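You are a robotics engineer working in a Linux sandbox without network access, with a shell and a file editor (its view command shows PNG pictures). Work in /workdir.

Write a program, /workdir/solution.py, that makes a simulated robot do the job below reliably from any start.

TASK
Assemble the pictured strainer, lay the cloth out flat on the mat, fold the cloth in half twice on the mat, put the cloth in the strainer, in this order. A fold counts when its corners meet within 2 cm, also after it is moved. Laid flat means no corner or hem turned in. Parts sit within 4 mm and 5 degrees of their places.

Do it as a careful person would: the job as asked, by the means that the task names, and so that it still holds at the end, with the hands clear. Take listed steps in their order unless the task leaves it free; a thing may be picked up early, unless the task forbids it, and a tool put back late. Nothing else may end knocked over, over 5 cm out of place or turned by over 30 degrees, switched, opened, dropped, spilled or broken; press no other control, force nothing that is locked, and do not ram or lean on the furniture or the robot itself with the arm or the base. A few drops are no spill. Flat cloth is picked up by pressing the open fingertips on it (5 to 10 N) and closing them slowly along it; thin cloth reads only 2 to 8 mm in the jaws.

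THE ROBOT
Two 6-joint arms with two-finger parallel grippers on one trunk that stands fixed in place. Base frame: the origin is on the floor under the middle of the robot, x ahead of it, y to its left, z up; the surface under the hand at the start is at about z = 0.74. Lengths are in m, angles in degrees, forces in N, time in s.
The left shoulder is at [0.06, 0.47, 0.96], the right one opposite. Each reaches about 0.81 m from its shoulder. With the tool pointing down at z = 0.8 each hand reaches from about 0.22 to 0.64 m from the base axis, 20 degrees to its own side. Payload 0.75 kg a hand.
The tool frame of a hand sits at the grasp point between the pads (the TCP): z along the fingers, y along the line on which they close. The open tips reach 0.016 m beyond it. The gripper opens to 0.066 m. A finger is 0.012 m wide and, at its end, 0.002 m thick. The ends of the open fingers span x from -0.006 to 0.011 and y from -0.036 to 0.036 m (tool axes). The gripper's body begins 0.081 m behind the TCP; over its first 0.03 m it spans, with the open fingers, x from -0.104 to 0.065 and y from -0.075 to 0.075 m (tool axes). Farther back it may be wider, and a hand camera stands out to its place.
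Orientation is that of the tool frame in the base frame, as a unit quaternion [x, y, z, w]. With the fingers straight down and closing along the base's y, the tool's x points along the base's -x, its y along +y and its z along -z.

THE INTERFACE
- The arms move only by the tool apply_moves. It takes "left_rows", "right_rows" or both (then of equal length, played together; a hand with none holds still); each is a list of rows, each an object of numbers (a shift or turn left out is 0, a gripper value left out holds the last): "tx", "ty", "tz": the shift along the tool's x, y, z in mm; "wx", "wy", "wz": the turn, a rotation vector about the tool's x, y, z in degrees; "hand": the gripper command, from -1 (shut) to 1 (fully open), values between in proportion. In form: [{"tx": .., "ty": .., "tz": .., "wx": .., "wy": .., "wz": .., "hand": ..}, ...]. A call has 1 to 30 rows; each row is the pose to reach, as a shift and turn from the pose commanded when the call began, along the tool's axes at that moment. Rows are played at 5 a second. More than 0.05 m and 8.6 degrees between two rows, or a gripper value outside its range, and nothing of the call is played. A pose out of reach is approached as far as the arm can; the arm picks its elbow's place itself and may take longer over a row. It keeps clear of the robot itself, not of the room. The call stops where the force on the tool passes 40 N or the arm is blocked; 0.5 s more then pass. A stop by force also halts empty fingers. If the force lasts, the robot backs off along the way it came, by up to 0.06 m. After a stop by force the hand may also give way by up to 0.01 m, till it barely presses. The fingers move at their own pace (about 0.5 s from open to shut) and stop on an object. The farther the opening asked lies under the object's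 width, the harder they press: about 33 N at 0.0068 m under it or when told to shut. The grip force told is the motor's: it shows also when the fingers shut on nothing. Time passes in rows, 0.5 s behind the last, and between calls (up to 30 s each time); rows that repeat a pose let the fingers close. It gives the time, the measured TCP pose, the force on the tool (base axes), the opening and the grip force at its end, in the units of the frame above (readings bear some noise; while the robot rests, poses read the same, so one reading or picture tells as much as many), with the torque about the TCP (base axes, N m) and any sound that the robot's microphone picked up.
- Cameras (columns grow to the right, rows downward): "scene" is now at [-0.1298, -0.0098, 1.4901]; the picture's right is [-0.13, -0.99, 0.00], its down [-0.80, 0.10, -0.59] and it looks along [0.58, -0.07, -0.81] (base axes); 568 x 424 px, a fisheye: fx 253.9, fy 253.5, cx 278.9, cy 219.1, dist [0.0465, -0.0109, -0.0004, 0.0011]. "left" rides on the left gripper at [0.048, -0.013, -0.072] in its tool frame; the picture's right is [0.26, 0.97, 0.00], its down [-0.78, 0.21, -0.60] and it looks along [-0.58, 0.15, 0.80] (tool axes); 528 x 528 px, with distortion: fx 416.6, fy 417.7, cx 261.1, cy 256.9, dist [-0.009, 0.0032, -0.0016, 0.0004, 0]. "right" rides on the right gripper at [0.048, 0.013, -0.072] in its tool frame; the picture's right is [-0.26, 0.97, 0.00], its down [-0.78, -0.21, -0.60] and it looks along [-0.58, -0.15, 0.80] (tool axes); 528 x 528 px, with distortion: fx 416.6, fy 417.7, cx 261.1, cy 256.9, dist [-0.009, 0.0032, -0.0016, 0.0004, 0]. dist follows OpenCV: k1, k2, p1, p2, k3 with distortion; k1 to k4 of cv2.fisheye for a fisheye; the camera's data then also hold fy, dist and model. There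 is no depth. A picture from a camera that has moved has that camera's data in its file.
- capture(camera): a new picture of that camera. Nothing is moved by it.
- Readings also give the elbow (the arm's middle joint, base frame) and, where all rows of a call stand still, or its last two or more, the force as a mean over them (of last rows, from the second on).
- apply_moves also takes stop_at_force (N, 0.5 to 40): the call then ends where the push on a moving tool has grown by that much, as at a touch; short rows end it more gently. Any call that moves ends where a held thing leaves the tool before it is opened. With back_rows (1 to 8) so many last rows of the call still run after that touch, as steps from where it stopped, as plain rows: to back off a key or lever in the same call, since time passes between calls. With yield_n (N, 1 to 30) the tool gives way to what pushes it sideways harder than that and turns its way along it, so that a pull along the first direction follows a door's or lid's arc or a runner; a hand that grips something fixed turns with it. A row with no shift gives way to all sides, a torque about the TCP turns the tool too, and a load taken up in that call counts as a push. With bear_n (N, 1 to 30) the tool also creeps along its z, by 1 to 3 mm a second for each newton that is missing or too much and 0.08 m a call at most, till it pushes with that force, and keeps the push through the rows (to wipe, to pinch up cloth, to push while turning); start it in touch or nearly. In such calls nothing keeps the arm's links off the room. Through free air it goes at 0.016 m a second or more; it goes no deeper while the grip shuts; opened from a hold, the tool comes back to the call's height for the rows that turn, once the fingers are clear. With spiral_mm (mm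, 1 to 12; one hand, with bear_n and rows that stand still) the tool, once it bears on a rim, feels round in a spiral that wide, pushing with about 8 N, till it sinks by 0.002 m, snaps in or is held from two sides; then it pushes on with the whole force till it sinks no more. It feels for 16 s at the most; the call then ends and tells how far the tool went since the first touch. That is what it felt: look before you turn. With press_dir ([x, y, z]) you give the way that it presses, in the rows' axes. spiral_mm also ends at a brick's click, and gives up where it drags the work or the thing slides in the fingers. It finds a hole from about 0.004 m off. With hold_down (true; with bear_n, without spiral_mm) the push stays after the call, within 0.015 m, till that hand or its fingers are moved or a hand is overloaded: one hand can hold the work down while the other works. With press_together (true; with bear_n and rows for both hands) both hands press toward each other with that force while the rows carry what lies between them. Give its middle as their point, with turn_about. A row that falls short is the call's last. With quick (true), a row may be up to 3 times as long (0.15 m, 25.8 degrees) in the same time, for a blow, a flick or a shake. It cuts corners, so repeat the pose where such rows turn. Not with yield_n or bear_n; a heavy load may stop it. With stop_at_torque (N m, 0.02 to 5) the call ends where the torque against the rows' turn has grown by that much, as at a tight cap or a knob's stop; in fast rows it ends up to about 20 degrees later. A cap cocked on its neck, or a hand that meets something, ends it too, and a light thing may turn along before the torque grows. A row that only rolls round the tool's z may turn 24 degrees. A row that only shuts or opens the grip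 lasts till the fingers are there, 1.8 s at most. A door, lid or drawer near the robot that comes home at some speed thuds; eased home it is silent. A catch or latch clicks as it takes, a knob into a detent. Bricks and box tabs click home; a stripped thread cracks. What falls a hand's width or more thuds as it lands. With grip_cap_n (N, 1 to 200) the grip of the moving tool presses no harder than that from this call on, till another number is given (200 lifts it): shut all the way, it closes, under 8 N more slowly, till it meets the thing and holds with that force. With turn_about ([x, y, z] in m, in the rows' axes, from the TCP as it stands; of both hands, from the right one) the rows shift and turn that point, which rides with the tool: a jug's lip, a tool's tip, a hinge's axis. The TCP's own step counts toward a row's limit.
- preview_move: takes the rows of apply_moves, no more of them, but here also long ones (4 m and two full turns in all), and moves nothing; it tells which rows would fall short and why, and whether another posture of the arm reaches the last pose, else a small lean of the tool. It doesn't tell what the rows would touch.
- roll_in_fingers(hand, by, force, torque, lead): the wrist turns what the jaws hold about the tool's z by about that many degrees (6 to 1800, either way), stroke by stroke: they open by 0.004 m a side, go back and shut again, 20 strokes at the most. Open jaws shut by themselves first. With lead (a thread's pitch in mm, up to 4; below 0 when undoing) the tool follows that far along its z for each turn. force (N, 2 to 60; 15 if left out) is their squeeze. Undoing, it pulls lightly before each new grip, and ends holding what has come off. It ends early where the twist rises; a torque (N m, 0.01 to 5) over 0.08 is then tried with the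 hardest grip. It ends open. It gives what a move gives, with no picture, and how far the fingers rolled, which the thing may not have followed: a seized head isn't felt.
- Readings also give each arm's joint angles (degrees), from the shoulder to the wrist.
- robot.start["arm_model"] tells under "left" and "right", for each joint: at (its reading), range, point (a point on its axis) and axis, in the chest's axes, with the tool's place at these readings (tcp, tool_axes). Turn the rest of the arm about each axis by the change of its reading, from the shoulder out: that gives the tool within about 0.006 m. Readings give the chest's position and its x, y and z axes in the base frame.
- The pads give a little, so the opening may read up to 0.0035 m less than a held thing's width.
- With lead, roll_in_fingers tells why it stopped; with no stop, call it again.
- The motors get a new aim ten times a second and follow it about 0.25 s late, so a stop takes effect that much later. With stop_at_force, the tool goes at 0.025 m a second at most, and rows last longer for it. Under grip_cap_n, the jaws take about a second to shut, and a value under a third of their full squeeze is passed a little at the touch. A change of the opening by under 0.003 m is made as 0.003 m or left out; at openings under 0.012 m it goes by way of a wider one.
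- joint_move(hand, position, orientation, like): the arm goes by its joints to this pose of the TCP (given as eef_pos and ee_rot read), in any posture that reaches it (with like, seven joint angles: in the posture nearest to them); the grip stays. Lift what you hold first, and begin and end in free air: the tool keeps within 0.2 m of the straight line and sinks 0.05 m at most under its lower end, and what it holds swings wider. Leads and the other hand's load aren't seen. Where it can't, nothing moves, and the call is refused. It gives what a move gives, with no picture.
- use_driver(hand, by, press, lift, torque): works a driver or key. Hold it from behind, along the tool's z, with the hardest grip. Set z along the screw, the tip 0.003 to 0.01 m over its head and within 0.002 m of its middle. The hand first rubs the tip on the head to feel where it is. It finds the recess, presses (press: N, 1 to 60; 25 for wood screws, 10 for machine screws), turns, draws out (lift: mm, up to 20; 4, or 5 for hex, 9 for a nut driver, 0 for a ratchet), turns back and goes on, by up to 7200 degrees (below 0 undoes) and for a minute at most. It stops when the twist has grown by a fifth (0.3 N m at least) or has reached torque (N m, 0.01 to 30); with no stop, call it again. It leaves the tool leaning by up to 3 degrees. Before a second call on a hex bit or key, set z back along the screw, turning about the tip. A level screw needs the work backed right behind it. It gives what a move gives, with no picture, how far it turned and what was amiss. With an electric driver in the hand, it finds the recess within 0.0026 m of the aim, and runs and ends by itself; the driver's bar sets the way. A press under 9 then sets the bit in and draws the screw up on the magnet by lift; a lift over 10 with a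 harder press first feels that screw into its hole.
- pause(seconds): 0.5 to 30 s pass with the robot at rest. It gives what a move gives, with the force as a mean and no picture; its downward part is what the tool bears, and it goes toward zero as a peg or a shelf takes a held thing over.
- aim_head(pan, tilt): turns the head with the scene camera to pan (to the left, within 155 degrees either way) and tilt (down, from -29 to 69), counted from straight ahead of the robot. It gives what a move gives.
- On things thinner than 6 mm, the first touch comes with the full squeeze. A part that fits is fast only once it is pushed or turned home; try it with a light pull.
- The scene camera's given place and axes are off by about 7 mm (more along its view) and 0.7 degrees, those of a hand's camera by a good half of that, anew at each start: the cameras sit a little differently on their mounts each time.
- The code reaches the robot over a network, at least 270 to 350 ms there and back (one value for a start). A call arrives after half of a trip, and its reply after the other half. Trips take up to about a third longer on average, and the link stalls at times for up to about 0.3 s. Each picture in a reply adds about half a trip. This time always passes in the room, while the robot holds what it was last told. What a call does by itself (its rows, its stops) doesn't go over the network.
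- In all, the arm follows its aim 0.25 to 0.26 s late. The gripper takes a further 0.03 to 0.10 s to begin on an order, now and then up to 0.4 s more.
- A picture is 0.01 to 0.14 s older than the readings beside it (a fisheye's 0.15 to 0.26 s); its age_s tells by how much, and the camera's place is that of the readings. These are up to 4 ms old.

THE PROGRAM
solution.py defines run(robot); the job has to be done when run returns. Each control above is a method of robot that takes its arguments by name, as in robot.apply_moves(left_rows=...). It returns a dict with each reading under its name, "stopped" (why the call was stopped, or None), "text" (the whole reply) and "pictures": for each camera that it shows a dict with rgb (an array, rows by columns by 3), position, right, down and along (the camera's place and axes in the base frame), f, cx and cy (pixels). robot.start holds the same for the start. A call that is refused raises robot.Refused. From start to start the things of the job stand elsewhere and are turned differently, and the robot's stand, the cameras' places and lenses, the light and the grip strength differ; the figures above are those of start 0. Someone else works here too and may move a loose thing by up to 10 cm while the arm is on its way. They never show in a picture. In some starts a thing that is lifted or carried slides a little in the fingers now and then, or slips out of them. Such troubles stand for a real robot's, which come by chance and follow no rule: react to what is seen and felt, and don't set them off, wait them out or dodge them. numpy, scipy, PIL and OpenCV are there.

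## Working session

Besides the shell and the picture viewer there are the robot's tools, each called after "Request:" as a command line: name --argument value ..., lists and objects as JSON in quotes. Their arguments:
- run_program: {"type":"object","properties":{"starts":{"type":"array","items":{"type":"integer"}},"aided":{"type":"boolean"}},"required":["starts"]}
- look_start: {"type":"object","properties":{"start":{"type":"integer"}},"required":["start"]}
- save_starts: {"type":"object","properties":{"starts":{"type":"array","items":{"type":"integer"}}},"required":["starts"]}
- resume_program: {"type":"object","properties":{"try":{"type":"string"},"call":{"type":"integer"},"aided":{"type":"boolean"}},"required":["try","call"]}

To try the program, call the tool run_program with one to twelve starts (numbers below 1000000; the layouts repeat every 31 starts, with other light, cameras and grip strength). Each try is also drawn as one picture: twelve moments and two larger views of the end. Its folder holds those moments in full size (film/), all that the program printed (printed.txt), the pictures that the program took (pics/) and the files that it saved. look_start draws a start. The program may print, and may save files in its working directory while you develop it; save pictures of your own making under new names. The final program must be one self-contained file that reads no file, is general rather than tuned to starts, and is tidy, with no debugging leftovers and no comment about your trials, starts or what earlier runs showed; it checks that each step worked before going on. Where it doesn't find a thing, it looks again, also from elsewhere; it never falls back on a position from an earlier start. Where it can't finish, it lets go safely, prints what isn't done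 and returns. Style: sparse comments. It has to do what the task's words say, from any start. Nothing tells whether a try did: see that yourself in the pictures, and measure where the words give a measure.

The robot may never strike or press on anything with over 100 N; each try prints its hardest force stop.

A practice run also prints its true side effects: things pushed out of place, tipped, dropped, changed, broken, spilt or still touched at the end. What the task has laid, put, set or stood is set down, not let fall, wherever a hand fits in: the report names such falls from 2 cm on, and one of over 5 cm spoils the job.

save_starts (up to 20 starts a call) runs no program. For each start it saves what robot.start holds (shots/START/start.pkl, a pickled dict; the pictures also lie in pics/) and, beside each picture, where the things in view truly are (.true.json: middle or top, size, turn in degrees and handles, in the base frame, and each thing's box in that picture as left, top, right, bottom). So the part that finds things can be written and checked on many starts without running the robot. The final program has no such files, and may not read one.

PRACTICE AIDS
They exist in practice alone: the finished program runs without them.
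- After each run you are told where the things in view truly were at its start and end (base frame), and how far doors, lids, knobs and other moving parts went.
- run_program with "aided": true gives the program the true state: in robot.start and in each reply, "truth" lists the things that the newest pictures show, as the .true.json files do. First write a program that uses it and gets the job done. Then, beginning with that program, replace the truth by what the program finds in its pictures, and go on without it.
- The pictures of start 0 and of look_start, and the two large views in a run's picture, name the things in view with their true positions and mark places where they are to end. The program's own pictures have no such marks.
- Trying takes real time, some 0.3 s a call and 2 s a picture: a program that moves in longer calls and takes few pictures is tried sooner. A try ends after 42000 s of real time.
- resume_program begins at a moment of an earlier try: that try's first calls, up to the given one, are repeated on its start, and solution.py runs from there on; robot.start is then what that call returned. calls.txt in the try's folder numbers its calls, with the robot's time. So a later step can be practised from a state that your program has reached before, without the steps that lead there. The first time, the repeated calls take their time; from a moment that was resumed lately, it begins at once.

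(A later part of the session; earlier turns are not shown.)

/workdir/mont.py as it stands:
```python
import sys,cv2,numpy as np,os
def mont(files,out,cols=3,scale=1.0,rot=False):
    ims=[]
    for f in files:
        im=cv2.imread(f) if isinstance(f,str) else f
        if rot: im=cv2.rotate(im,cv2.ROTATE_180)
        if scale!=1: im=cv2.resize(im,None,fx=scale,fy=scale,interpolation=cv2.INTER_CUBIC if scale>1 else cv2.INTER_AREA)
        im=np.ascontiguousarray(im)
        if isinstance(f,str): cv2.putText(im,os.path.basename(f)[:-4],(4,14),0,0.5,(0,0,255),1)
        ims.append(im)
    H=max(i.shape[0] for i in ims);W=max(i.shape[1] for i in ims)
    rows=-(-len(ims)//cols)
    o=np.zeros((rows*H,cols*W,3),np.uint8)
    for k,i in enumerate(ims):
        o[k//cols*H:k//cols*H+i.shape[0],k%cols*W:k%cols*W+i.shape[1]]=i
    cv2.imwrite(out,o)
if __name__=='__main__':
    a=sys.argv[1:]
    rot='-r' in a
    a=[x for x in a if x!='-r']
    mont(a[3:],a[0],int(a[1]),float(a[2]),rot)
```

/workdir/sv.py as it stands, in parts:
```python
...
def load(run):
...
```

```bash
cd /workdir && for s in 0 1 2 3 4 5 6 7 9 10 11; do echo "== $s"; grep -E "FLAT|VARIANT|gathered|lifted|FOLD|MOVED|fold plan" runs/019_start$s/dbg.txt | cut -c1-230 | head -12; done | head -90
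```

```text
== 0
[547 1070s p104] FLAT open 0.96 top 0.767 [[302, 147, 4], [292, -110, 10], [556, -139, 8], [563, 114, 23]] sides [257 266 254 264]
[547 1070s p104] VARIANT 0 0 {'hem': 0, 'hem_release': 1, 'way': 180, 'opening': 0.04, 'release': 0, 'two': 0, 'two_opening': 0.05, 'two_press': 10, 'two_release': 0, 'stow': 0}
[547 1070s p104] fold plan 1.5858 [('left', array([0.4399, 0.0652]), 1), ('right', array([ 0.4333, -0.1546]), 1)] 180.0
[555 1089s p104] gathered open 0.85 gaps [([-232, 29, 1], 10), ([-233, 39, -19], 4)] most 363 [[319, 149, 4], [306, -112, 10], [538, -141, 9], [552, 110, 23]]
[560 1097s p106] lifted open 0.11 gaps [([-7, 28, -28], 3), ([-19, 31, -1], 16)] most 289 [[475, 119, 16], [468, -142, 3], [475, -170, 31], [494, 88, 17]]
[568 1113s p109] FOLD1 open 0.51 gaps [([15, 28, -2], 8), ([-3, 34, -23], 1)] most 286 [[442, 119, 1], [451, -139, 8], [436, -167, 10], [445, 85, 24]]
[568 1113s p109] fold plan 7.1642 [('right', array([ 0.4352, -0.0719]), 0), ('left', array([ 0.3355, -0.0766]), 0)] -87.3452
[575 1138s p109] gathered open 0.43 gaps [([0, 246, -11], 1), ([-10, 183, 21], 24)] most 246 [[445, 100, 1], [457, -118, 3], [445, -146, 12], [447, 65, 24]]
[580 1147s p111] lifted open 0.1 gaps [([12, 31, -4], 7), ([-2, 30, 12], 45)] most 61 [[447, 146, 7], [446, 135, 33], [435, 115, 11], [444, 165, 45]]
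[589 1165s p114] FOLD2 open 0.25 gaps [([11, 16, 10], 11), ([-7, -4, 30], 37)] most 44 [[448, 115, 11], [449, 84, 7], [437, 99, 1], [442, 80, 37]]
[589 1165s p114] fold plan 0.4319 [('right', array([ 0.3911, -0.0063]), 0)] -87.3452
[596 1187s p114] gathered open 0.18 gaps [([7, 20, -23], 4), ([-8, 9, -8], 1)] most 31 [[440, 96, 4], [446, 66, 9], [438, 75, 1], [433, 76, 27]]
== 1
== 2
[405 791s p80] FLAT open 0.98 top 0.76 [[283, -139, 7], [300, 118, 16], [568, 111, 1], [546, -144, 8]] sides [257 269 256 263]
[405 791s p80] VARIANT 2 0 {'hem': 0, 'hem_release': 1, 'way': 0, 'opening': 0.04, 'release': 0, 'two': 0, 'two_opening': 0.05, 'two_press': 15, 'two_release': 2, 'stow': 0}
[405 791s p80] fold plan 1.4133 [('left', array([0.4347, 0.1431]), 4), ('right', array([ 0.4167, -0.0696]), 4)] 0.0
[412 816s p80] gathered open 0.87 gaps [([-237, 6, 15], 16), ([-231, 7, -1], 7)] most 360 [[297, -140, 7], [318, 118, 16], [555, 112, 1], [528, -146, 8]]
[417 824s p82] lifted open 0.1 gaps [([-35, -17, 4], 15), ([-26, -8, -7], 12)] most 266 [[261, -145, 12], [248, 103, 15], [283, 120, 11], [287, -137, 19]]
[425 839s p85] FOLD1 open 0.52 gaps [([-3, -13, 12], 21), ([-18, -12, 6], 7)] most 271 [[301, -148, 7], [303, 110, 21], [306, 123, 9], [319, -136, 1]]
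[425 839s p85] fold plan 5.4196 [('right', array([0.3174, 0.0382]), 0), ('left', array([0.4233, 0.0387]), 0)] -89.781
[437 864s p87] FOLD2 open 0.52 gaps [([-6, -271, -2], 7), ([15, -246, -20], 1)] most 271 [[301, -148, 7], [303, 110, 21], [306, 123, 9], [319, -136, 1]]
== 3
== 4
[357 640s p69] FLAT open 0.96 top 0.763 [[289, -150, 7], [286, 114, 11], [550, 126, 9], [552, -126, 19]] sides [264 264 252 265]
[357 640s p69] VARIANT 4 0 {'hem': 0, 'hem_release': 1, 'way': 180, 'opening': 0.05, 'release': 3, 'two': 0, 'two_opening': 0.066, 'two_press': 4, 'two_release': 1, 'stow': 0}
[357 640s p69] fold plan 1.5185 [('left', array([0.4206, 0.1391]), -2), ('right', array([ 0.4282, -0.0732]), -2)] 180.0
[364 663s p69] gathered open 0.79 gaps [([-196, -37, -12], 8), ([-222, -26, 1], 10)] most 348 [[330, -162, 8], [300, 103, 10], [522, 129, 9], [526, -126, 20]]
[369 670s p71] lifted open 0.12 gaps [([-42, -21, -9], 24), ([-41, -7, -17], 12)] most 273 [[464, -152, 24], [465, 111, 12], [506, 118, 29], [506, -131, 33]]
[377 684s p74] FOLD1 open 0.5 gaps [([11, -28, -24], 3), ([4, -6, -9], 14)] most 274 [[441, -155, 3], [436, 113, 14], [432, 119, 23], [430, -127, 27]]
[377 684s p74] fold plan 5.507 [('left', array([0.4291, 0.0319]), 0), ('right', array([0.328 , 0.0307]), 0)] -89.3116
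[383 704s p74] gathered open 0.41 gaps [([11, 195, -6], 20), ([8, 219, 9], 10)] most 224 [[436, -132, 1], [444, 87, 10], [439, 92, 20], [428, -103, 26]]
[388 710s p76] lifted open 0.09 gaps [([6, 64, -6], 20), ([1, 28, 12], 13)] most 64 [[434, 14, 1], [435, 42, 13], [439, 70, 20], [433, 6, 26]]
[400 735s p81] FOLD2 open 0.27 gaps [([17, 34, 18], 19), ([5, 0, 10], 12)] most 42 [[448, -43, 2], [453, -43, 12], [450, -33, 19], [433, -67, 1]]
[400 735s p81] fold plan 1.293 [('right', array([ 0.4503, -0.0029]), 0)] -134.6558
[407 755s p81] gathered open 0.25 gaps [([-7, -29, -10], 1), ([-6, -9, 6], 25)] most 40 [[446, -49, 11], [444, -52, 25], [450, -43, 19], [439, -78, 1]]
== 5
== 6
[635 1131s p115] FLAT open 0.97 top 0.759 [[574, 138, 3], [309, 130, 1], [315, -141, 8], [583, -135, 2]] sides [265 271 268 273]
[635 1131s p115] VARIANT 6 0 {'hem': 1, 'hem_release': 2, 'way': 180, 'opening': 0.04, 'release': 2, 'two': 0, 'two_opening': 0.066, 'two_press': 6, 'two_release': 0, 'stow': 0}
[635 1131s p115] fold plan 1.5201 [('left', array([0.4434, 0.0681]), -1), ('right', array([ 0.4494, -0.1588]), -1)] 180.0
[643 1151s p115] gathered open 0.89 gaps [([-240, -12, 4], 6), ([-237, -8, 1], 3)] most 366 [[561, 139, 2], [324, 131, 3], [329, -145, 6], [569, -133, 2]]
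[648 1159s p117] lifted open 0.09 gaps [([-17, -7, -3], 12), ([-8, 2, 0], 15)] most 274 [[482, 109, 15], [474, 111, 15], [478, -163, 12], [494, -156, 15]]
[656 1176s p120] FOLD1 open 0.49 gaps [([3, -5, -9], 4), ([-6, 2, -7], 1)] most 276 [[449, 110, 8], [443, 112, 1], [446, -164, 4], [442, -159, 13]]
[656 1176s p120] fold plan 7.3789 [('right', array([ 0.4357, -0.0708]), 0), ('left', array([ 0.3352, -0.068 ]), 0)] -91.5727
[663 1202s p120] gathered open 0.38 gaps [([4, 208, -4], 1), ([15, 201, -6], 7)] most 208 [[455, 77, 7], [448, 81, 1], [445, -127, 5], [440, -124, 13]]
[668 1211s p122] lifted open 0.08 gaps [([-3, 12, 6], 20), ([16, 38, 9], 23)] most 42 [[450, 143, 23], [444, 133, 20], [447, 121, 14], [434, 105, 14]]
[677 1234s p125] FOLD2 open 0.26 gaps [([-5, 11, 0], 2), ([0, 26, 6], 7)] most 26 [[452, 82, 7], [454, 77, 2], [459, 66, 2], [452, 56, 1]]
[677 1234s p125] fold plan 0.797 [('right', array([ 0.3741, -0.0767]), 0)] -91.5727
[683 1247s p125] gathered open 0.22 gaps [([-3, -27, -5], 1), ([3, -12, 0], 1)] most 27 [[459, 50, 6], [461, 45, 1], [464, 33, 1], [456, 23, 1]]
== 7
== 9
== 10
== 11
[583 920s p104] FLAT open 0.98 top 0.756 [[554, 124, 4], [289, 111, 4], [292, -159, 5], [563, -151, 1]] sides [265 270 271 275]
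[583 920s p104] VARIANT 11 0 {'hem': 2, 'hem_release': 2, 'way': 0, 'opening': 0.05, 'release': 2, 'two': 2, 'two_opening': 0.04, 'two_press': 6, 'two_release': 1, 'stow': 0}
[583 920s p104] fold plan 1.4881 [('left', array([0.4226, 0.1477]), -1), ('right', array([ 0.4272, -0.0774]), -1)] 0.0
[599 954s p106] FOLD1 open 0.93 gaps [([-263, -15, 4], 5), ([-237, -15, 1], 4)] most 373 [[536, 128, 3], [299, 113, 4], [297, -159, 5], [560, -144, 1]]
[653 1095s p114] FLAT open 0.96 top 0.756 [[310, 117, 9], [568, 111, 11], [558, -164, 3], [299, -148, 9]] sides [258 275 260 265]
[653 1095s p114] VARIANT 11 1 {'hem': 1, 'hem_release': 0, 'way': 180, 'opening': 0.05, 'release': 2, 'two': 0, 'two_opening': 0.066, 'two_press': 6, 'two_release': 1, 'stow': 0}
[653 1095s p114] fold plan 1.4335 [('left', array([0.4398, 0.1482]), 2), ('right', array([ 0.4299, -0.0797]), 2)] 180.0
[660 1115s p114] gathered open 0.84 gaps [([-236, -1, -2], 8), ([-210, 4, 9], 10)] most 352 [[314, 109, 8], [550, 110, 10], [535, -165, 1], [325, -161, 10]]
[665 1122s p116] lifted open 0.13 gaps [([-52, -19, -21], 5), ([-72, 2, 11], 38)] most 278 [[451, 97, 5], [503, 116, 26], [503, -155, 27], [431, -153, 38]]
[673 1136s p119] FOLD1 open 0.51 gaps [([25, -11, -14], 1), ([-3, -4, -8], 3)] most 278 [[459, 101, 1], [434, 112, 15], [417, -162, 11], [414, -166, 3]]
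[673 1136s p119] fold plan 5.9799 [('left', array([0.4326, 0.0343]), 0), ('right', array([0.3346, 0.0347]), 0)] -90.2416
[680 1164s p119] gathered open 0.4 gaps [([29, 217, 4], 15), ([60, 206, -3], 1)] most 223 [[469, 63, 1], [434, 79, 15], [405, -138, 11], [409, -143, 4]]
```

```bash
cd /workdir && cat sp.py && python3 an17.py 019 | head -50
```

```text
"""sp.py cols scale half RUN:p,p ... : plan views of the sights that end with these pictures, true corners marked with their height"""
import sv,sys,cv2,numpy as np
from mont import mont
m=sv.m; ims=[]; half=float(sys.argv[3])
for spec in sys.argv[4:]:
    run,idx=spec.split(':'); mat,get,S=sv.load(run)
    for p in map(int,idx.split(',')):
        i,vs,centre,c=[s for s in S if s[0]<=p][-1]
        views=[get(j) for j in vs]
        plan=m.Plan(m.at((c.max(0)+c.min(0))/2,m.MAT_TOP),half,half,0.0007); im=np.ascontiguousarray(sv.mosaic(views,plan)[::-1,::-1])
        for k,q in enumerate(c):
            u=tuple(plan.shape[0]-1-int(x) for x in np.round(plan.cell(q))[::-1])
            cv2.circle(im,u,3,(255,0,0),-1); cv2.putText(im,str(int(1000*(q[2]-m.MAT_TOP))),tuple(np.add(u,4)),0,0.7,(255,0,0),2)
        cv2.putText(im,f'{run[4:].replace("start","s")} p{i}',(4,20),0,0.7,(0,0,255),2); ims.append(im)
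mont(ims,'/workdir/v/a.png',int(sys.argv[1]),float(sys.argv[2]))
0 p71 0.27 d2.8 w1.8 hang dz [   0 -227 -349 -232] dxy [ 4 88 23 72] kite [  2 249 358 215] off 1 0.35
0 p87 0.85 d2.3 w1.8 hang dz [   5 -230 -320 -217] dxy [21 65 69 87] kite [ 14 150 290 109] off 18 0.29
0 p90 0.5 d8.2 w3.1 hang dz [   8 -213 -229 -227] dxy [11 88 76 38] kite [ 17 212 202 108] off 41 0.20
1 p96 0.31 d2.8 w2.2 hang dz [  19 -210 -329 -212] dxy [26 82 66 80] kite [ 26 126 311 108] off 3 0.30
1 p99 0.48 d3.2 w1.1 hang dz [  11 -212 -320 -242] dxy [ 7 62 26 36] kite [  9 204 278 186] off 29 0.30
1 p106 0.66 d1.8 w2.2 hang dz [  23 -230 -326 -224] dxy [20 39 77 35] kite [ 19 174 221 218] off 46 0.21
1 p124 0.42 d2.7 w1.9 hang dz [  18 -224 -342 -220] dxy [ 4 43 39 24] kite [  4 156 293 163] off 42 0.32
1 p127 0.46 d3.2 w2.2 hang dz [   0 -176   -9 -211] dxy [ 3 44 11 46] kite [  8 142  32 242] off 5 0.23
10 p55 0.25 d2.4 w2.1 hang dz [   8 -231 -360 -223] dxy [18 63 13 67] kite [ 15 216 331 104] off 1 0.32
10 p60 0.76 d3.4 w1.8 hang dz [   9 -207 -344 -245] dxy [21 87 27 45] kite [ 15 177 293 217] off 10 0.28
10 p65 0.48 d3.5 w1.8 hang dz [  10 -213 -348 -259] dxy [32 72 55 30] kite [ 31 127 313 207] off 1 0.30
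10 p70 0.46 d4.9 w1.8 hang dz [  -4 -219 -339 -234] dxy [ 7 58 60 44] kite [  7 119 283 199] off 69 0.30
10 p84 0.89 d2.2 w2.8 hang dz [   1 -227 -319 -206] dxy [25 44 38 78] kite [ 20 215 268 215] off 17 0.26
11 p93 0.23 d4.0 w2.3 hang dz [  18 -233 -356 -240] dxy [ 5 69 92 57] kite [  9 199 265 186] off 40 0.28
11 p96 0.39 d3.2 w2.3 hang dz [  -1 -235  -21 -239] dxy [13 69 31 29] kite [ 14 252  42 159] off 8 0.24
11 p125 0.29 d3.2 w2.5 hang dz [  -1   -8 -248 -231] dxy [23 25 51 57] kite [ 23   9 195 216] off 35 0.21
2 p50 0.27 d2.4 w1.1 hang dz [  -7 -231 -366 -258] dxy [10 71 29  3] kite [ 12 186 359 258] off 1 0.35
2 p53 0.44 d2.2 w1.8 hang dz [   1 -244 -355 -244] dxy [ 8 16 59 52] kite [  6 173 291 220] off 21 0.29
2 p68 0.61 d2.1 w2.2 hang dz [  -9 -234 -350 -247] dxy [19 49 33  6] kite [ 13 219 278 187] off 5 0.27
2 p102 0.38 d4.1 w1.8 hang dz [   2 -236 -331 -229] dxy [23 13 59 20] kite [ 14 205 240 204] off 37 0.27
2 p111 0.39 d1.7 w2.2 hang dz [  15 -237 -355 -233] dxy [ 9 27 59 35] kite [ 11 192 230 204] off 54 0.27
3 p72 0.87 d2.0 w1.8 hang dz [  15 -234 -309 -201] dxy [  7  78  65 107] kite [  1 232 199 158] off 63 0.26
3 p81 0.6 d2.1 w2.4 hang dz [  29 -209 -251 -224] dxy [20 83 55 30] kite [ 21 159 249 194] off 37 0.26
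4 p59 0.28 d4.0 w2.0 hang dz [  14 -249 -356 -242] dxy [23 35 36 42] kite [ 20 147 322 130] off 1 0.32
4 p97 0.29 d5.7 w2.2 hang dz [  27 -233 -348 -219] dxy [14 46 55 32] kite [ 14 204 278 182] off 2 0.27
4 p100 0.38 d5.8 w2.1 hang dz [  -2 -225 -320 -235] dxy [ 2 90 21 71] kite [  8 246 278 238] off 16 0.28
4 p115 0.77 d4.1 w2.1 hang dz [   0 -200 -295 -203] dxy [19 18 49 45] kite [ 12 159 223 169] off 25 0.24
5 p105 0.22 d4.2 w2.6 hang dz [   5    2 -234 -260] dxy [ 5 26 66 42] kite [  8  19 153 152] off 65 0.22
5 p113 0.44 d2.9 w2.2 hang dz [   3 -228 -349 -233] dxy [ 9 78 24 13] kite [ 16 186 344 201] off 6 0.34
5 p122 0.97 d2.8 w2.2 hang dz [  17 -212 -329 -207] dxy [ 22 111  62  47] kite [ 19 229 254 195] off 2 0.25
6 p88 0.23 d2.9 w2.4 hang dz [   9 -236 -353 -227] dxy [22 50 36 62] kite [ 17 227 295 135] off 26 0.29
6 p93 0.37 d9.7 w2.4 hang dz [   3 -226 -344 -236] dxy [40 45 24 60] kite [ 39 203 288 228] off 2 0.27
6 p107 0.54 d2.3 w2.2 hang dz [   6 -231 -283 -226] dxy [ 2 17 72 57] kite [ 10 168 266 251] off 23 0.25
7 p64 0.25 d3.1 w2.5 hang dz [  21 -241 -367 -239] dxy [ 9 47 60 43] kite [  7 218 319 174] off 3 0.31
7 p73 0.49 d4.1 w3.7 hang dz [   5 -213   -4 -223] dxy [20 60 22 77] kite [ 21 193  20 207] off 7 0.19
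7 p78 0.29 d6.9 w10.1 hang dz [  11 -247 -354 -239] dxy [17 30 57 30] kite [ 20 165 334 128] off 0 0.32
7 p81 0.48 d12.6 w2.7 hang dz [   8 -237 -345 -222] dxy [21 12 51 40] kite [ 23 184 304  89] off 11 0.31
7 p84 0.43 d5.5 w2.2 hang dz [  19 -226 -330 -213] dxy [23  3 37 41] kite [ 28 165 306  96] off 5 0.30
9 p64 0.27 d2.8 w2.1 hang dz [  18 -244 -360 -248] dxy [ 9 42 71 36] kite [ 12 214 337 191] off 63 0.27
9 p67 0.33 d4.0 w1.8 hang dz [   0 -243 -355 -250] dxy [ 6 68 47 97] kite [  9 208 310 208] off 15 0.31
9 p80 0.95 d3.8 w2.7 hang dz [  -7 -238 -323 -240] dxy [ 5 48 47 14] kite [  7 147 311 214] off 22 0.32
9 p87 0.47 d2.3 w2.7 hang dz [  11 -196 -191 -207] dxy [14 53 67 49] kite [ 15 184  88 149] off 77 0.20
9 p95 0.25 d3.2 w2.1 hang dz [  -1 -204 -331 -230] dxy [11 71 19 17] kite [ 11  72 322 210] off 4 0.31
```

```bash
cd /workdir && python3 sp.py 4 0.6 0.21 019_start0:71 019_start1:96 019_start10:55 019_start2:50 019_start4:59 019_start5:113 019_start7:64 019_start9:64,95 019_start6:88 019_start11:93 019_start7:78
```

```text
(no output)
```

View /workdir/v/a.png

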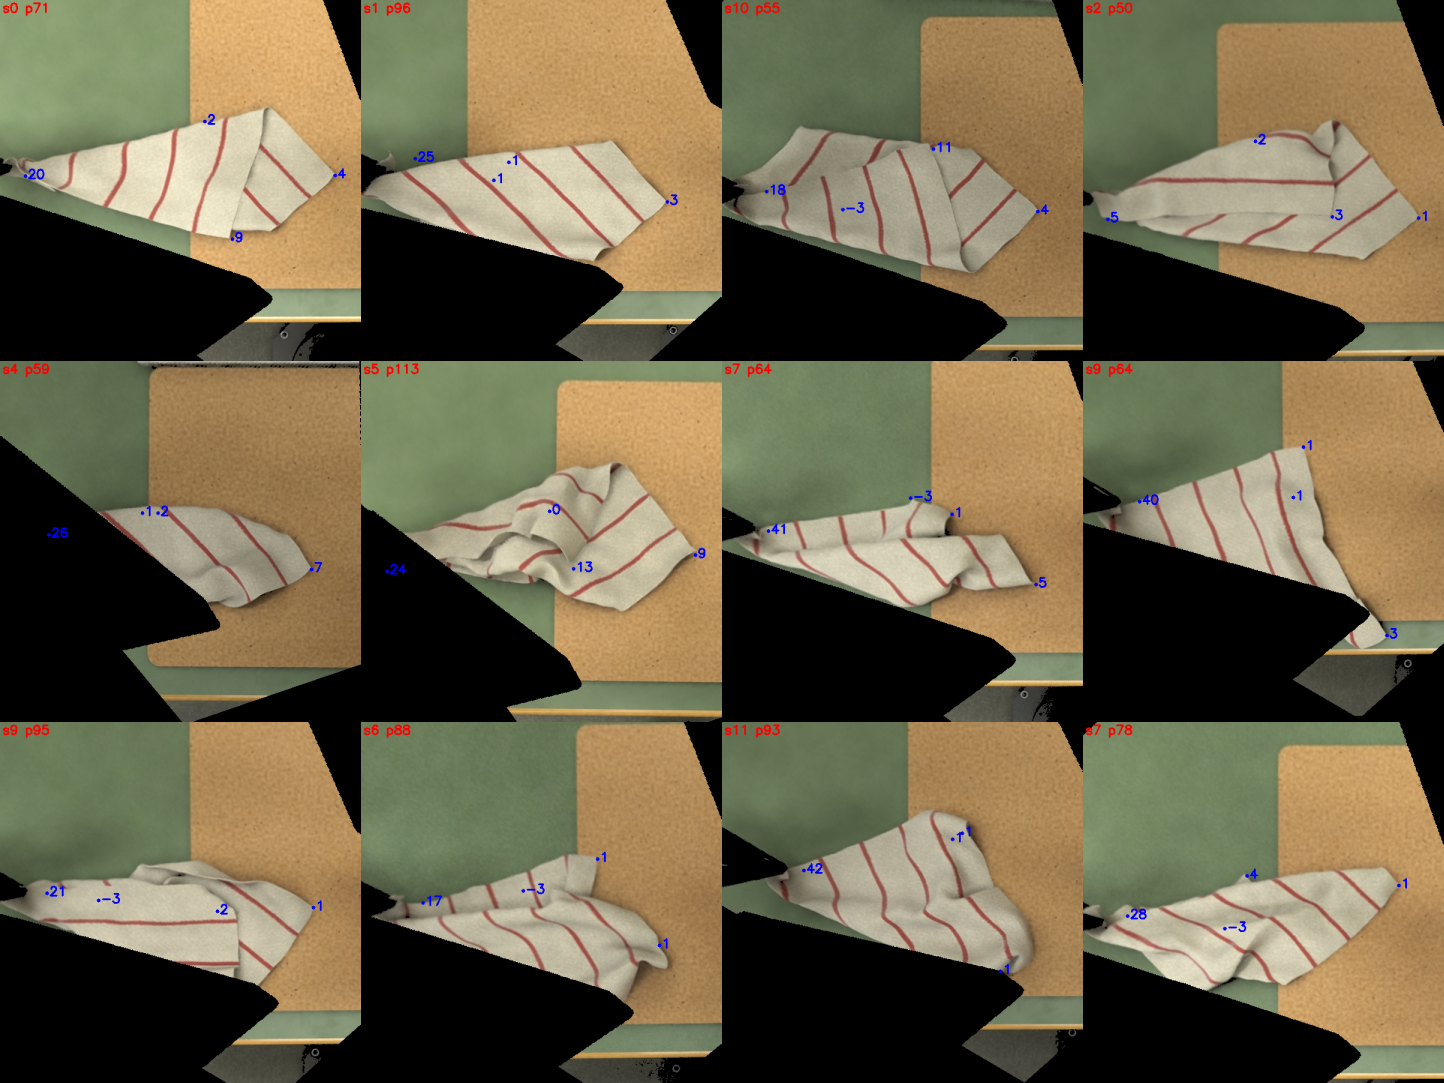

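```bash
cd /workdir && python3 - <<'E'
import json,glob
for s in range(16):
    f=glob.glob(f'shots/{s}/pics/*scene.true.json')[0]
    t=json.load(open(f))
    t=t if isinstance(t,list) else t.get('things',t)
    print(s,[(x['name'][:8],[round(v,2) for v in (x.get('centre') or x.get('top'))[:2]]) for x in t if x['name'] not in('bearer rail',)])
E
cat dry3.py; cat dry4.py; cat sumr.py
```

```text
0 [('strainer', [0.39, 0.27]), ('cloth', [0.6, 0.21]), ('mat', [0.45, -0.05]), ('strain s', [0.39, 0.27]), ('stonewar', [0.4, -0.38])]
1 [('strainer', [0.38, 0.4]), ('cloth', [0.58, 0.4]), ('mat', [0.45, 0.1]), ('strain s', [0.38, 0.4])]
2 [('strainer', [0.39, 0.44]), ('cloth', [0.57, 0.34]), ('mat', [0.45, 0.05]), ('strain s', [0.39, 0.44]), ('stonewar', [0.4, -0.28]), ('leaflet', [0.79, 0.16])]
3 [('strainer', [0.38, 0.31]), ('cloth', [0.6, 0.24]), ('mat', [0.45, -0.05]), ('strain s', [0.38, 0.31])]
4 [('strainer', [0.38, 0.45]), ('cloth', [0.6, 0.36]), ('mat', [0.45, 0.05]), ('strain s', [0.38, 0.45]), ('stonewar', [0.4, -0.28]), ('leaflet', [0.73, 0.03])]
5 [('strainer', [0.37, 0.29]), ('cloth', [0.62, 0.24]), ('mat', [0.45, -0.05]), ('strain s', [0.37, 0.29]), ('stonewar', [0.4, -0.38])]
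6 [('strainer', [0.38, 0.32]), ('cloth', [0.61, 0.26]), ('mat', [0.45, -0.05]), ('strain s', [0.38, 0.32]), ('stonewar', [0.4, -0.38])]
7 [('strainer', [0.39, 0.28]), ('cloth', [0.6, 0.26]), ('mat', [0.45, -0.05]), ('strain s', [0.39, 0.28]), ('stonewar', [0.4, -0.38])]
8 [('strainer', [0.38, 0.25]), ('cloth', [0.57, 0.27]), ('mat', [0.45, -0.05]), ('strain s', [0.38, 0.25]), ('stonewar', [0.4, -0.38])]
9 [('strainer', [0.39, 0.32]), ('cloth', [0.6, 0.3]), ('mat', [0.45, 0.0]), ('strain s', [0.39, 0.32])]
10 [('strainer', [0.39, 0.31]), ('cloth', [0.63, 0.26]), ('mat', [0.45, -0.05]), ('strain s', [0.39, 0.31])]
11 [('strainer', [0.38, 0.38]), ('cloth', [0.59, 0.35]), ('mat', [0.45, 0.05]), ('strain s', [0.38, 0.38]), ('stonewar', [0.4, -0.28])]
12 [('strainer', [0.38, 0.34]), ('cloth', [0.57, 0.39]), ('mat', [0.45, 0.05]), ('strain s', [0.38, 0.34]), ('stonewar', [0.4, -0.28])]
13 [('strainer', [0.39, 0.34]), ('cloth', [0.6, 0.32]), ('mat', [0.45, 0.05]), ('strain s', [0.39, 0.34])]
14 [('strainer', [0.38, 0.38]), ('cloth', [0.57, 0.34]), ('mat', [0.45, 0.05]), ('strain s', [0.38, 0.38])]
15 [('strainer', [0.38, 0.36]), ('cloth', [0.57, 0.33]), ('mat', [0.45, 0.0]), ('strain s', [0.38, 0.36]), ('stonewar', [0.4, -0.33])]
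"""dry3.py [steps]: plans every cloth step kinematically on made-up outlines, for each place of the mat"""
import sys,os,pickle,time,numpy as np,cv2,replay,traceback
os.environ['DBGLOG']='/tmp/dbg.txt'
m=replay.module(); rows=[0]; worst={}
def play(rig,paths,widths=None,forces=None,**o):
    for i in range(len(next(iter(paths.values())))):
        for arm,p in paths.items():
            worst['jump']=max(worst.get('jump',0),np.abs(p[i]-arm.goal).max()); arm.goal=arm.q=arm.aim=p[i]; arm.width=0.002
        g=m.arm_gap({a:a.q for a in rig.arms}); worst['gap']=min(worst.get('gap',1),g)
        if g<0.003: worst[traceback.extract_stack()[-3].name+str(traceback.extract_stack()[-3].lineno)]=g
    rows[0]+=len(p); return True
def sync(rig,arm,q): arm.goal=arm.q=arm.aim=q; arm.lost=False
m.Rig.play=play; m.Rig.sync=sync; m.Rig.rest=lambda *a:None; m.Rig.settle=lambda *a:True; m.Rig.look=lambda rig,arm=None:None; m.last_force=lambda a:0
Real=m.Sight
def made(poly):
    s=Real.__new__(Real); poly=np.array(poly,float); s.plan=plan=m.Plan(m.at(poly.mean(0),m.MAT_TOP+0.001),0.3,0.3,0.001)
    mask=np.zeros(plan.shape,np.uint8); cv2.fillPoly(mask,[np.int32(np.round(plan.cell(poly)[:,::-1]))],1); s.mask=mask>0
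    s.outline=plan.place(cv2.findContours(mask,0,1)[0][0][:,0,::-1]); s.points=plan.points[s.mask]; s.maps=[]
    s.area=s.mask.sum()*1e-6/m.SIDE**2; s.found=s.whole=True; s.middle=s.points.mean(0); s.shading=lambda p:0.02; return s
def setup(my):
    st=pickle.load(open('state/6.pkl','rb'))[1]; rig=m.Rig.__new__(m.Rig); rig.stopped=None; rig.holding=[]
    rig.left,rig.right=rig.arms=m.Arm.__new__(m.Arm),m.Arm.__new__(m.Arm)
    for arm,name in zip(rig.arms,('left','right')):
        arm.lens=(np.array([417.,417.]),np.array([261.,257.])); arm.__dict__.update(st['arms'][name])
    d=np.array([0,my-st['mat'][1,3],0]); return m.Laundry(rig,m.shifted(st['mat'],d),m.shifted(st['sieve'],d))
def rect(c,hx,hy,a=0): return [(c+m.spin(a)@[x,y,0])[:2] for x,y in ((-hx,hy),(-hx,-hy),(hx,-hy),(hx,hy))]
if __name__=='__main__':
  for my in (-0.05,0,0.05,0.1):
    w=setup(my); p=w.place; nxt=[None]; m.Sight=lambda *a,**k:nxt[0]
    def corner():
        nxt[0]=made([(0.42,min(my,my/2)+0.36),(0.35,min(my,my/2)+0.06),(0.41,min(my,my/2)),(0.48,min(my,my/2)+0.08)])
        w.look(np.array([0.6,my+0.33,0.74])); return w.hang_by_corner(made([(0.68,my+0.38),(0.58,my+0.39),(0.55,my+0.3),(0.57,my+0.25),(0.6,my+0.23),(0.66,my+0.27)]),0) and w.open_out()
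    def hem(poly):
        s=made(poly); w.look(s.middle); return w.lay_by_hem(s,s.hems()[:1])
    def var(f,**k):
        def g(): m.VARIANT.update(k); return f()
        return g
    one=lambda:(w.look(p),w.fold_once(made(rect(p,.135,.135,2))))[1]
    def two():
        w.way=w.first_way=m.toward(m.VARIANT['way']); c=w.strip_place(m.VARIANT['way']); w.look(c,.17); return w.fold_again(made(rect(c,.069,.135,2)))
    def stow(style,real=True):
        def f():
            w.look(w.folded,.14); r=w.stow(made(rect(w.folded,.069,.069,2)),style,w.sieve[:3,3]+m.UP*m.MESH_HEIGHT if real else w.folded); w.look(w.sieve[:3,3],.13); return r
        return f
    tri=lambda:hem([(0.53,my+0.23),(0.31,my+0.06),(0.47,my-0.155),(0.53,my-0.11)])
    steps=dict(corner=corner,tri=var(tri,hem=0,hem_release=2),tri3=var(tri,hem=3,hem_release=1),side=var(lambda:hem(rect(p,.135,.11)),hem=2,hem_release=0),
        oneA=var(one,way=0,release=2),oneB=var(one,way=180,release=2),two0=var(two,two=0,two_release=2),two0b=var(two,two=0,two_opening=0.066,two_release=0),two1=var(two,two=1),
        stow0=stow(0),stow1=stow(1),stow2=stow(2),stow3=stow(3),stow4=stow(4),mock=stow(1,False))
    out=[]
    for name,f in steps.items():
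        if sys.argv[1:] and name not in sys.argv[1:]: continue
        rows[0]=0; worst.clear(); t=time.time(); m.dbg('=====',my,name)
        try: r=f()
        except m.Failed as e: r='FAILED '+str(e); m.dbg(traceback.format_exc()); w.rig.holding=[]
        print(my,name,r,'rows',rows[0],'cpu %.1f'%(time.time()-t),{k:round(float(v),3) for k,v in worst.items()},flush=True)
"""dry4.py: costs of the fold geometries"""
from dry3 import *
for my in (-0.05,0,0.05,0.1):
  for way in (180,0,90,-90,135,-135):
    w=setup(my); p=w.place; t=time.time()
    s=made(rect(p,.135,.135,2)); quad=s.rectangle()[0]; mid=(quad+np.roll(quad,-1,0))/2
    place=w.strip_place(way)
    j1=[round(j[0],1) for j in w.fold_jobs(mid[[3,1]],(.025,.025),place,m.toward(way),opening=.04)]
    ends=[place-m.toward(way)*.069,place+m.toward(way)*.069]
    ways=[m.toward(way+k) for k in(90,-90)]; w2=min(ways,key=lambda v:v@[.7,1,0]); f=m.at([0.38,np.clip(-0.02,my-.09,my+.09)],m.MAT_TOP)
    j2=[[round(j[0],1) for j in w.fold_jobs(ends,ins,f,w2,opening=.05)] for ins in((.018,.018),(.0675,0))]
    print(my,way,'fold1',j1,'fold2',j2,int(m.heading(w2)),'%.0fs'%(time.time()-t),flush=True)
"""sumr.py RUN [starts]: one line per cloth step"""
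import sys,glob,re
run=sys.argv[1]
ds=[f'runs/{run}_start{s}' for s in sys.argv[2:]] or sorted(glob.glob(f'runs/{run}_start*'),key=lambda d:int(d.split('start')[1]))
for d in ds:
    L=open(d+'/dbg.txt').read().split('\n'); line=''
    print('==',d)
    for l in L:
        m=re.match(r'\[(\d+) (\d+)s p(\d+)\] (.*)',l)
        if not m: continue
        n,t,p,x=m.groups(); w=x.split()
        if w[0]=='STATE':
            if line: print(line)
            line=f"{n}/p{p} open {w[2]}"
        elif w[0]=='CORNER': line+=f" C{w[1][0]} off{w[-2]}"
        elif w[0]=='HEM': line+=f" H{w[1]}R{w[2]}"
        elif w[0]=='hem': line+=' (%s %s %s)'%(w[1][:4],w[2][:3],re.search(r'\[(\d+, \d+)\]',x)[1])
        elif w[0]=='pinched': line+=' P'+'/'.join(str(round(float(v)*1000,1)) for v in re.findall(r"', ([\d.e-]+),",x))
        elif w[0]=='kite': line+=f" kite{w[2]}"
        elif w[0]=='tip': line+=' tip'+re.search(r'off (\d+) ([\d.]{3,4})',x)[0][3:]
        elif w[0]=='stretched': line+=f' str{w[1][:5]}>{w[2][:5]}'
        elif w[0]=='STEP': line+=' '+w[2][0]
        elif w[0]=='STOPPED': line+=' STOP:'+('arm' if 'other arm' in x else 'slip' if 'left the tool' in x else x[8:60])
        elif w[0] in('TROUBLE','NO'): line+=' !'+x[8:40]
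        elif w[0] in('FLAT','FOLD1','FOLD2','STOWED','MOVED'): print(line); line=f'{n}/p{p} '+x[:110]
    print(line)
```

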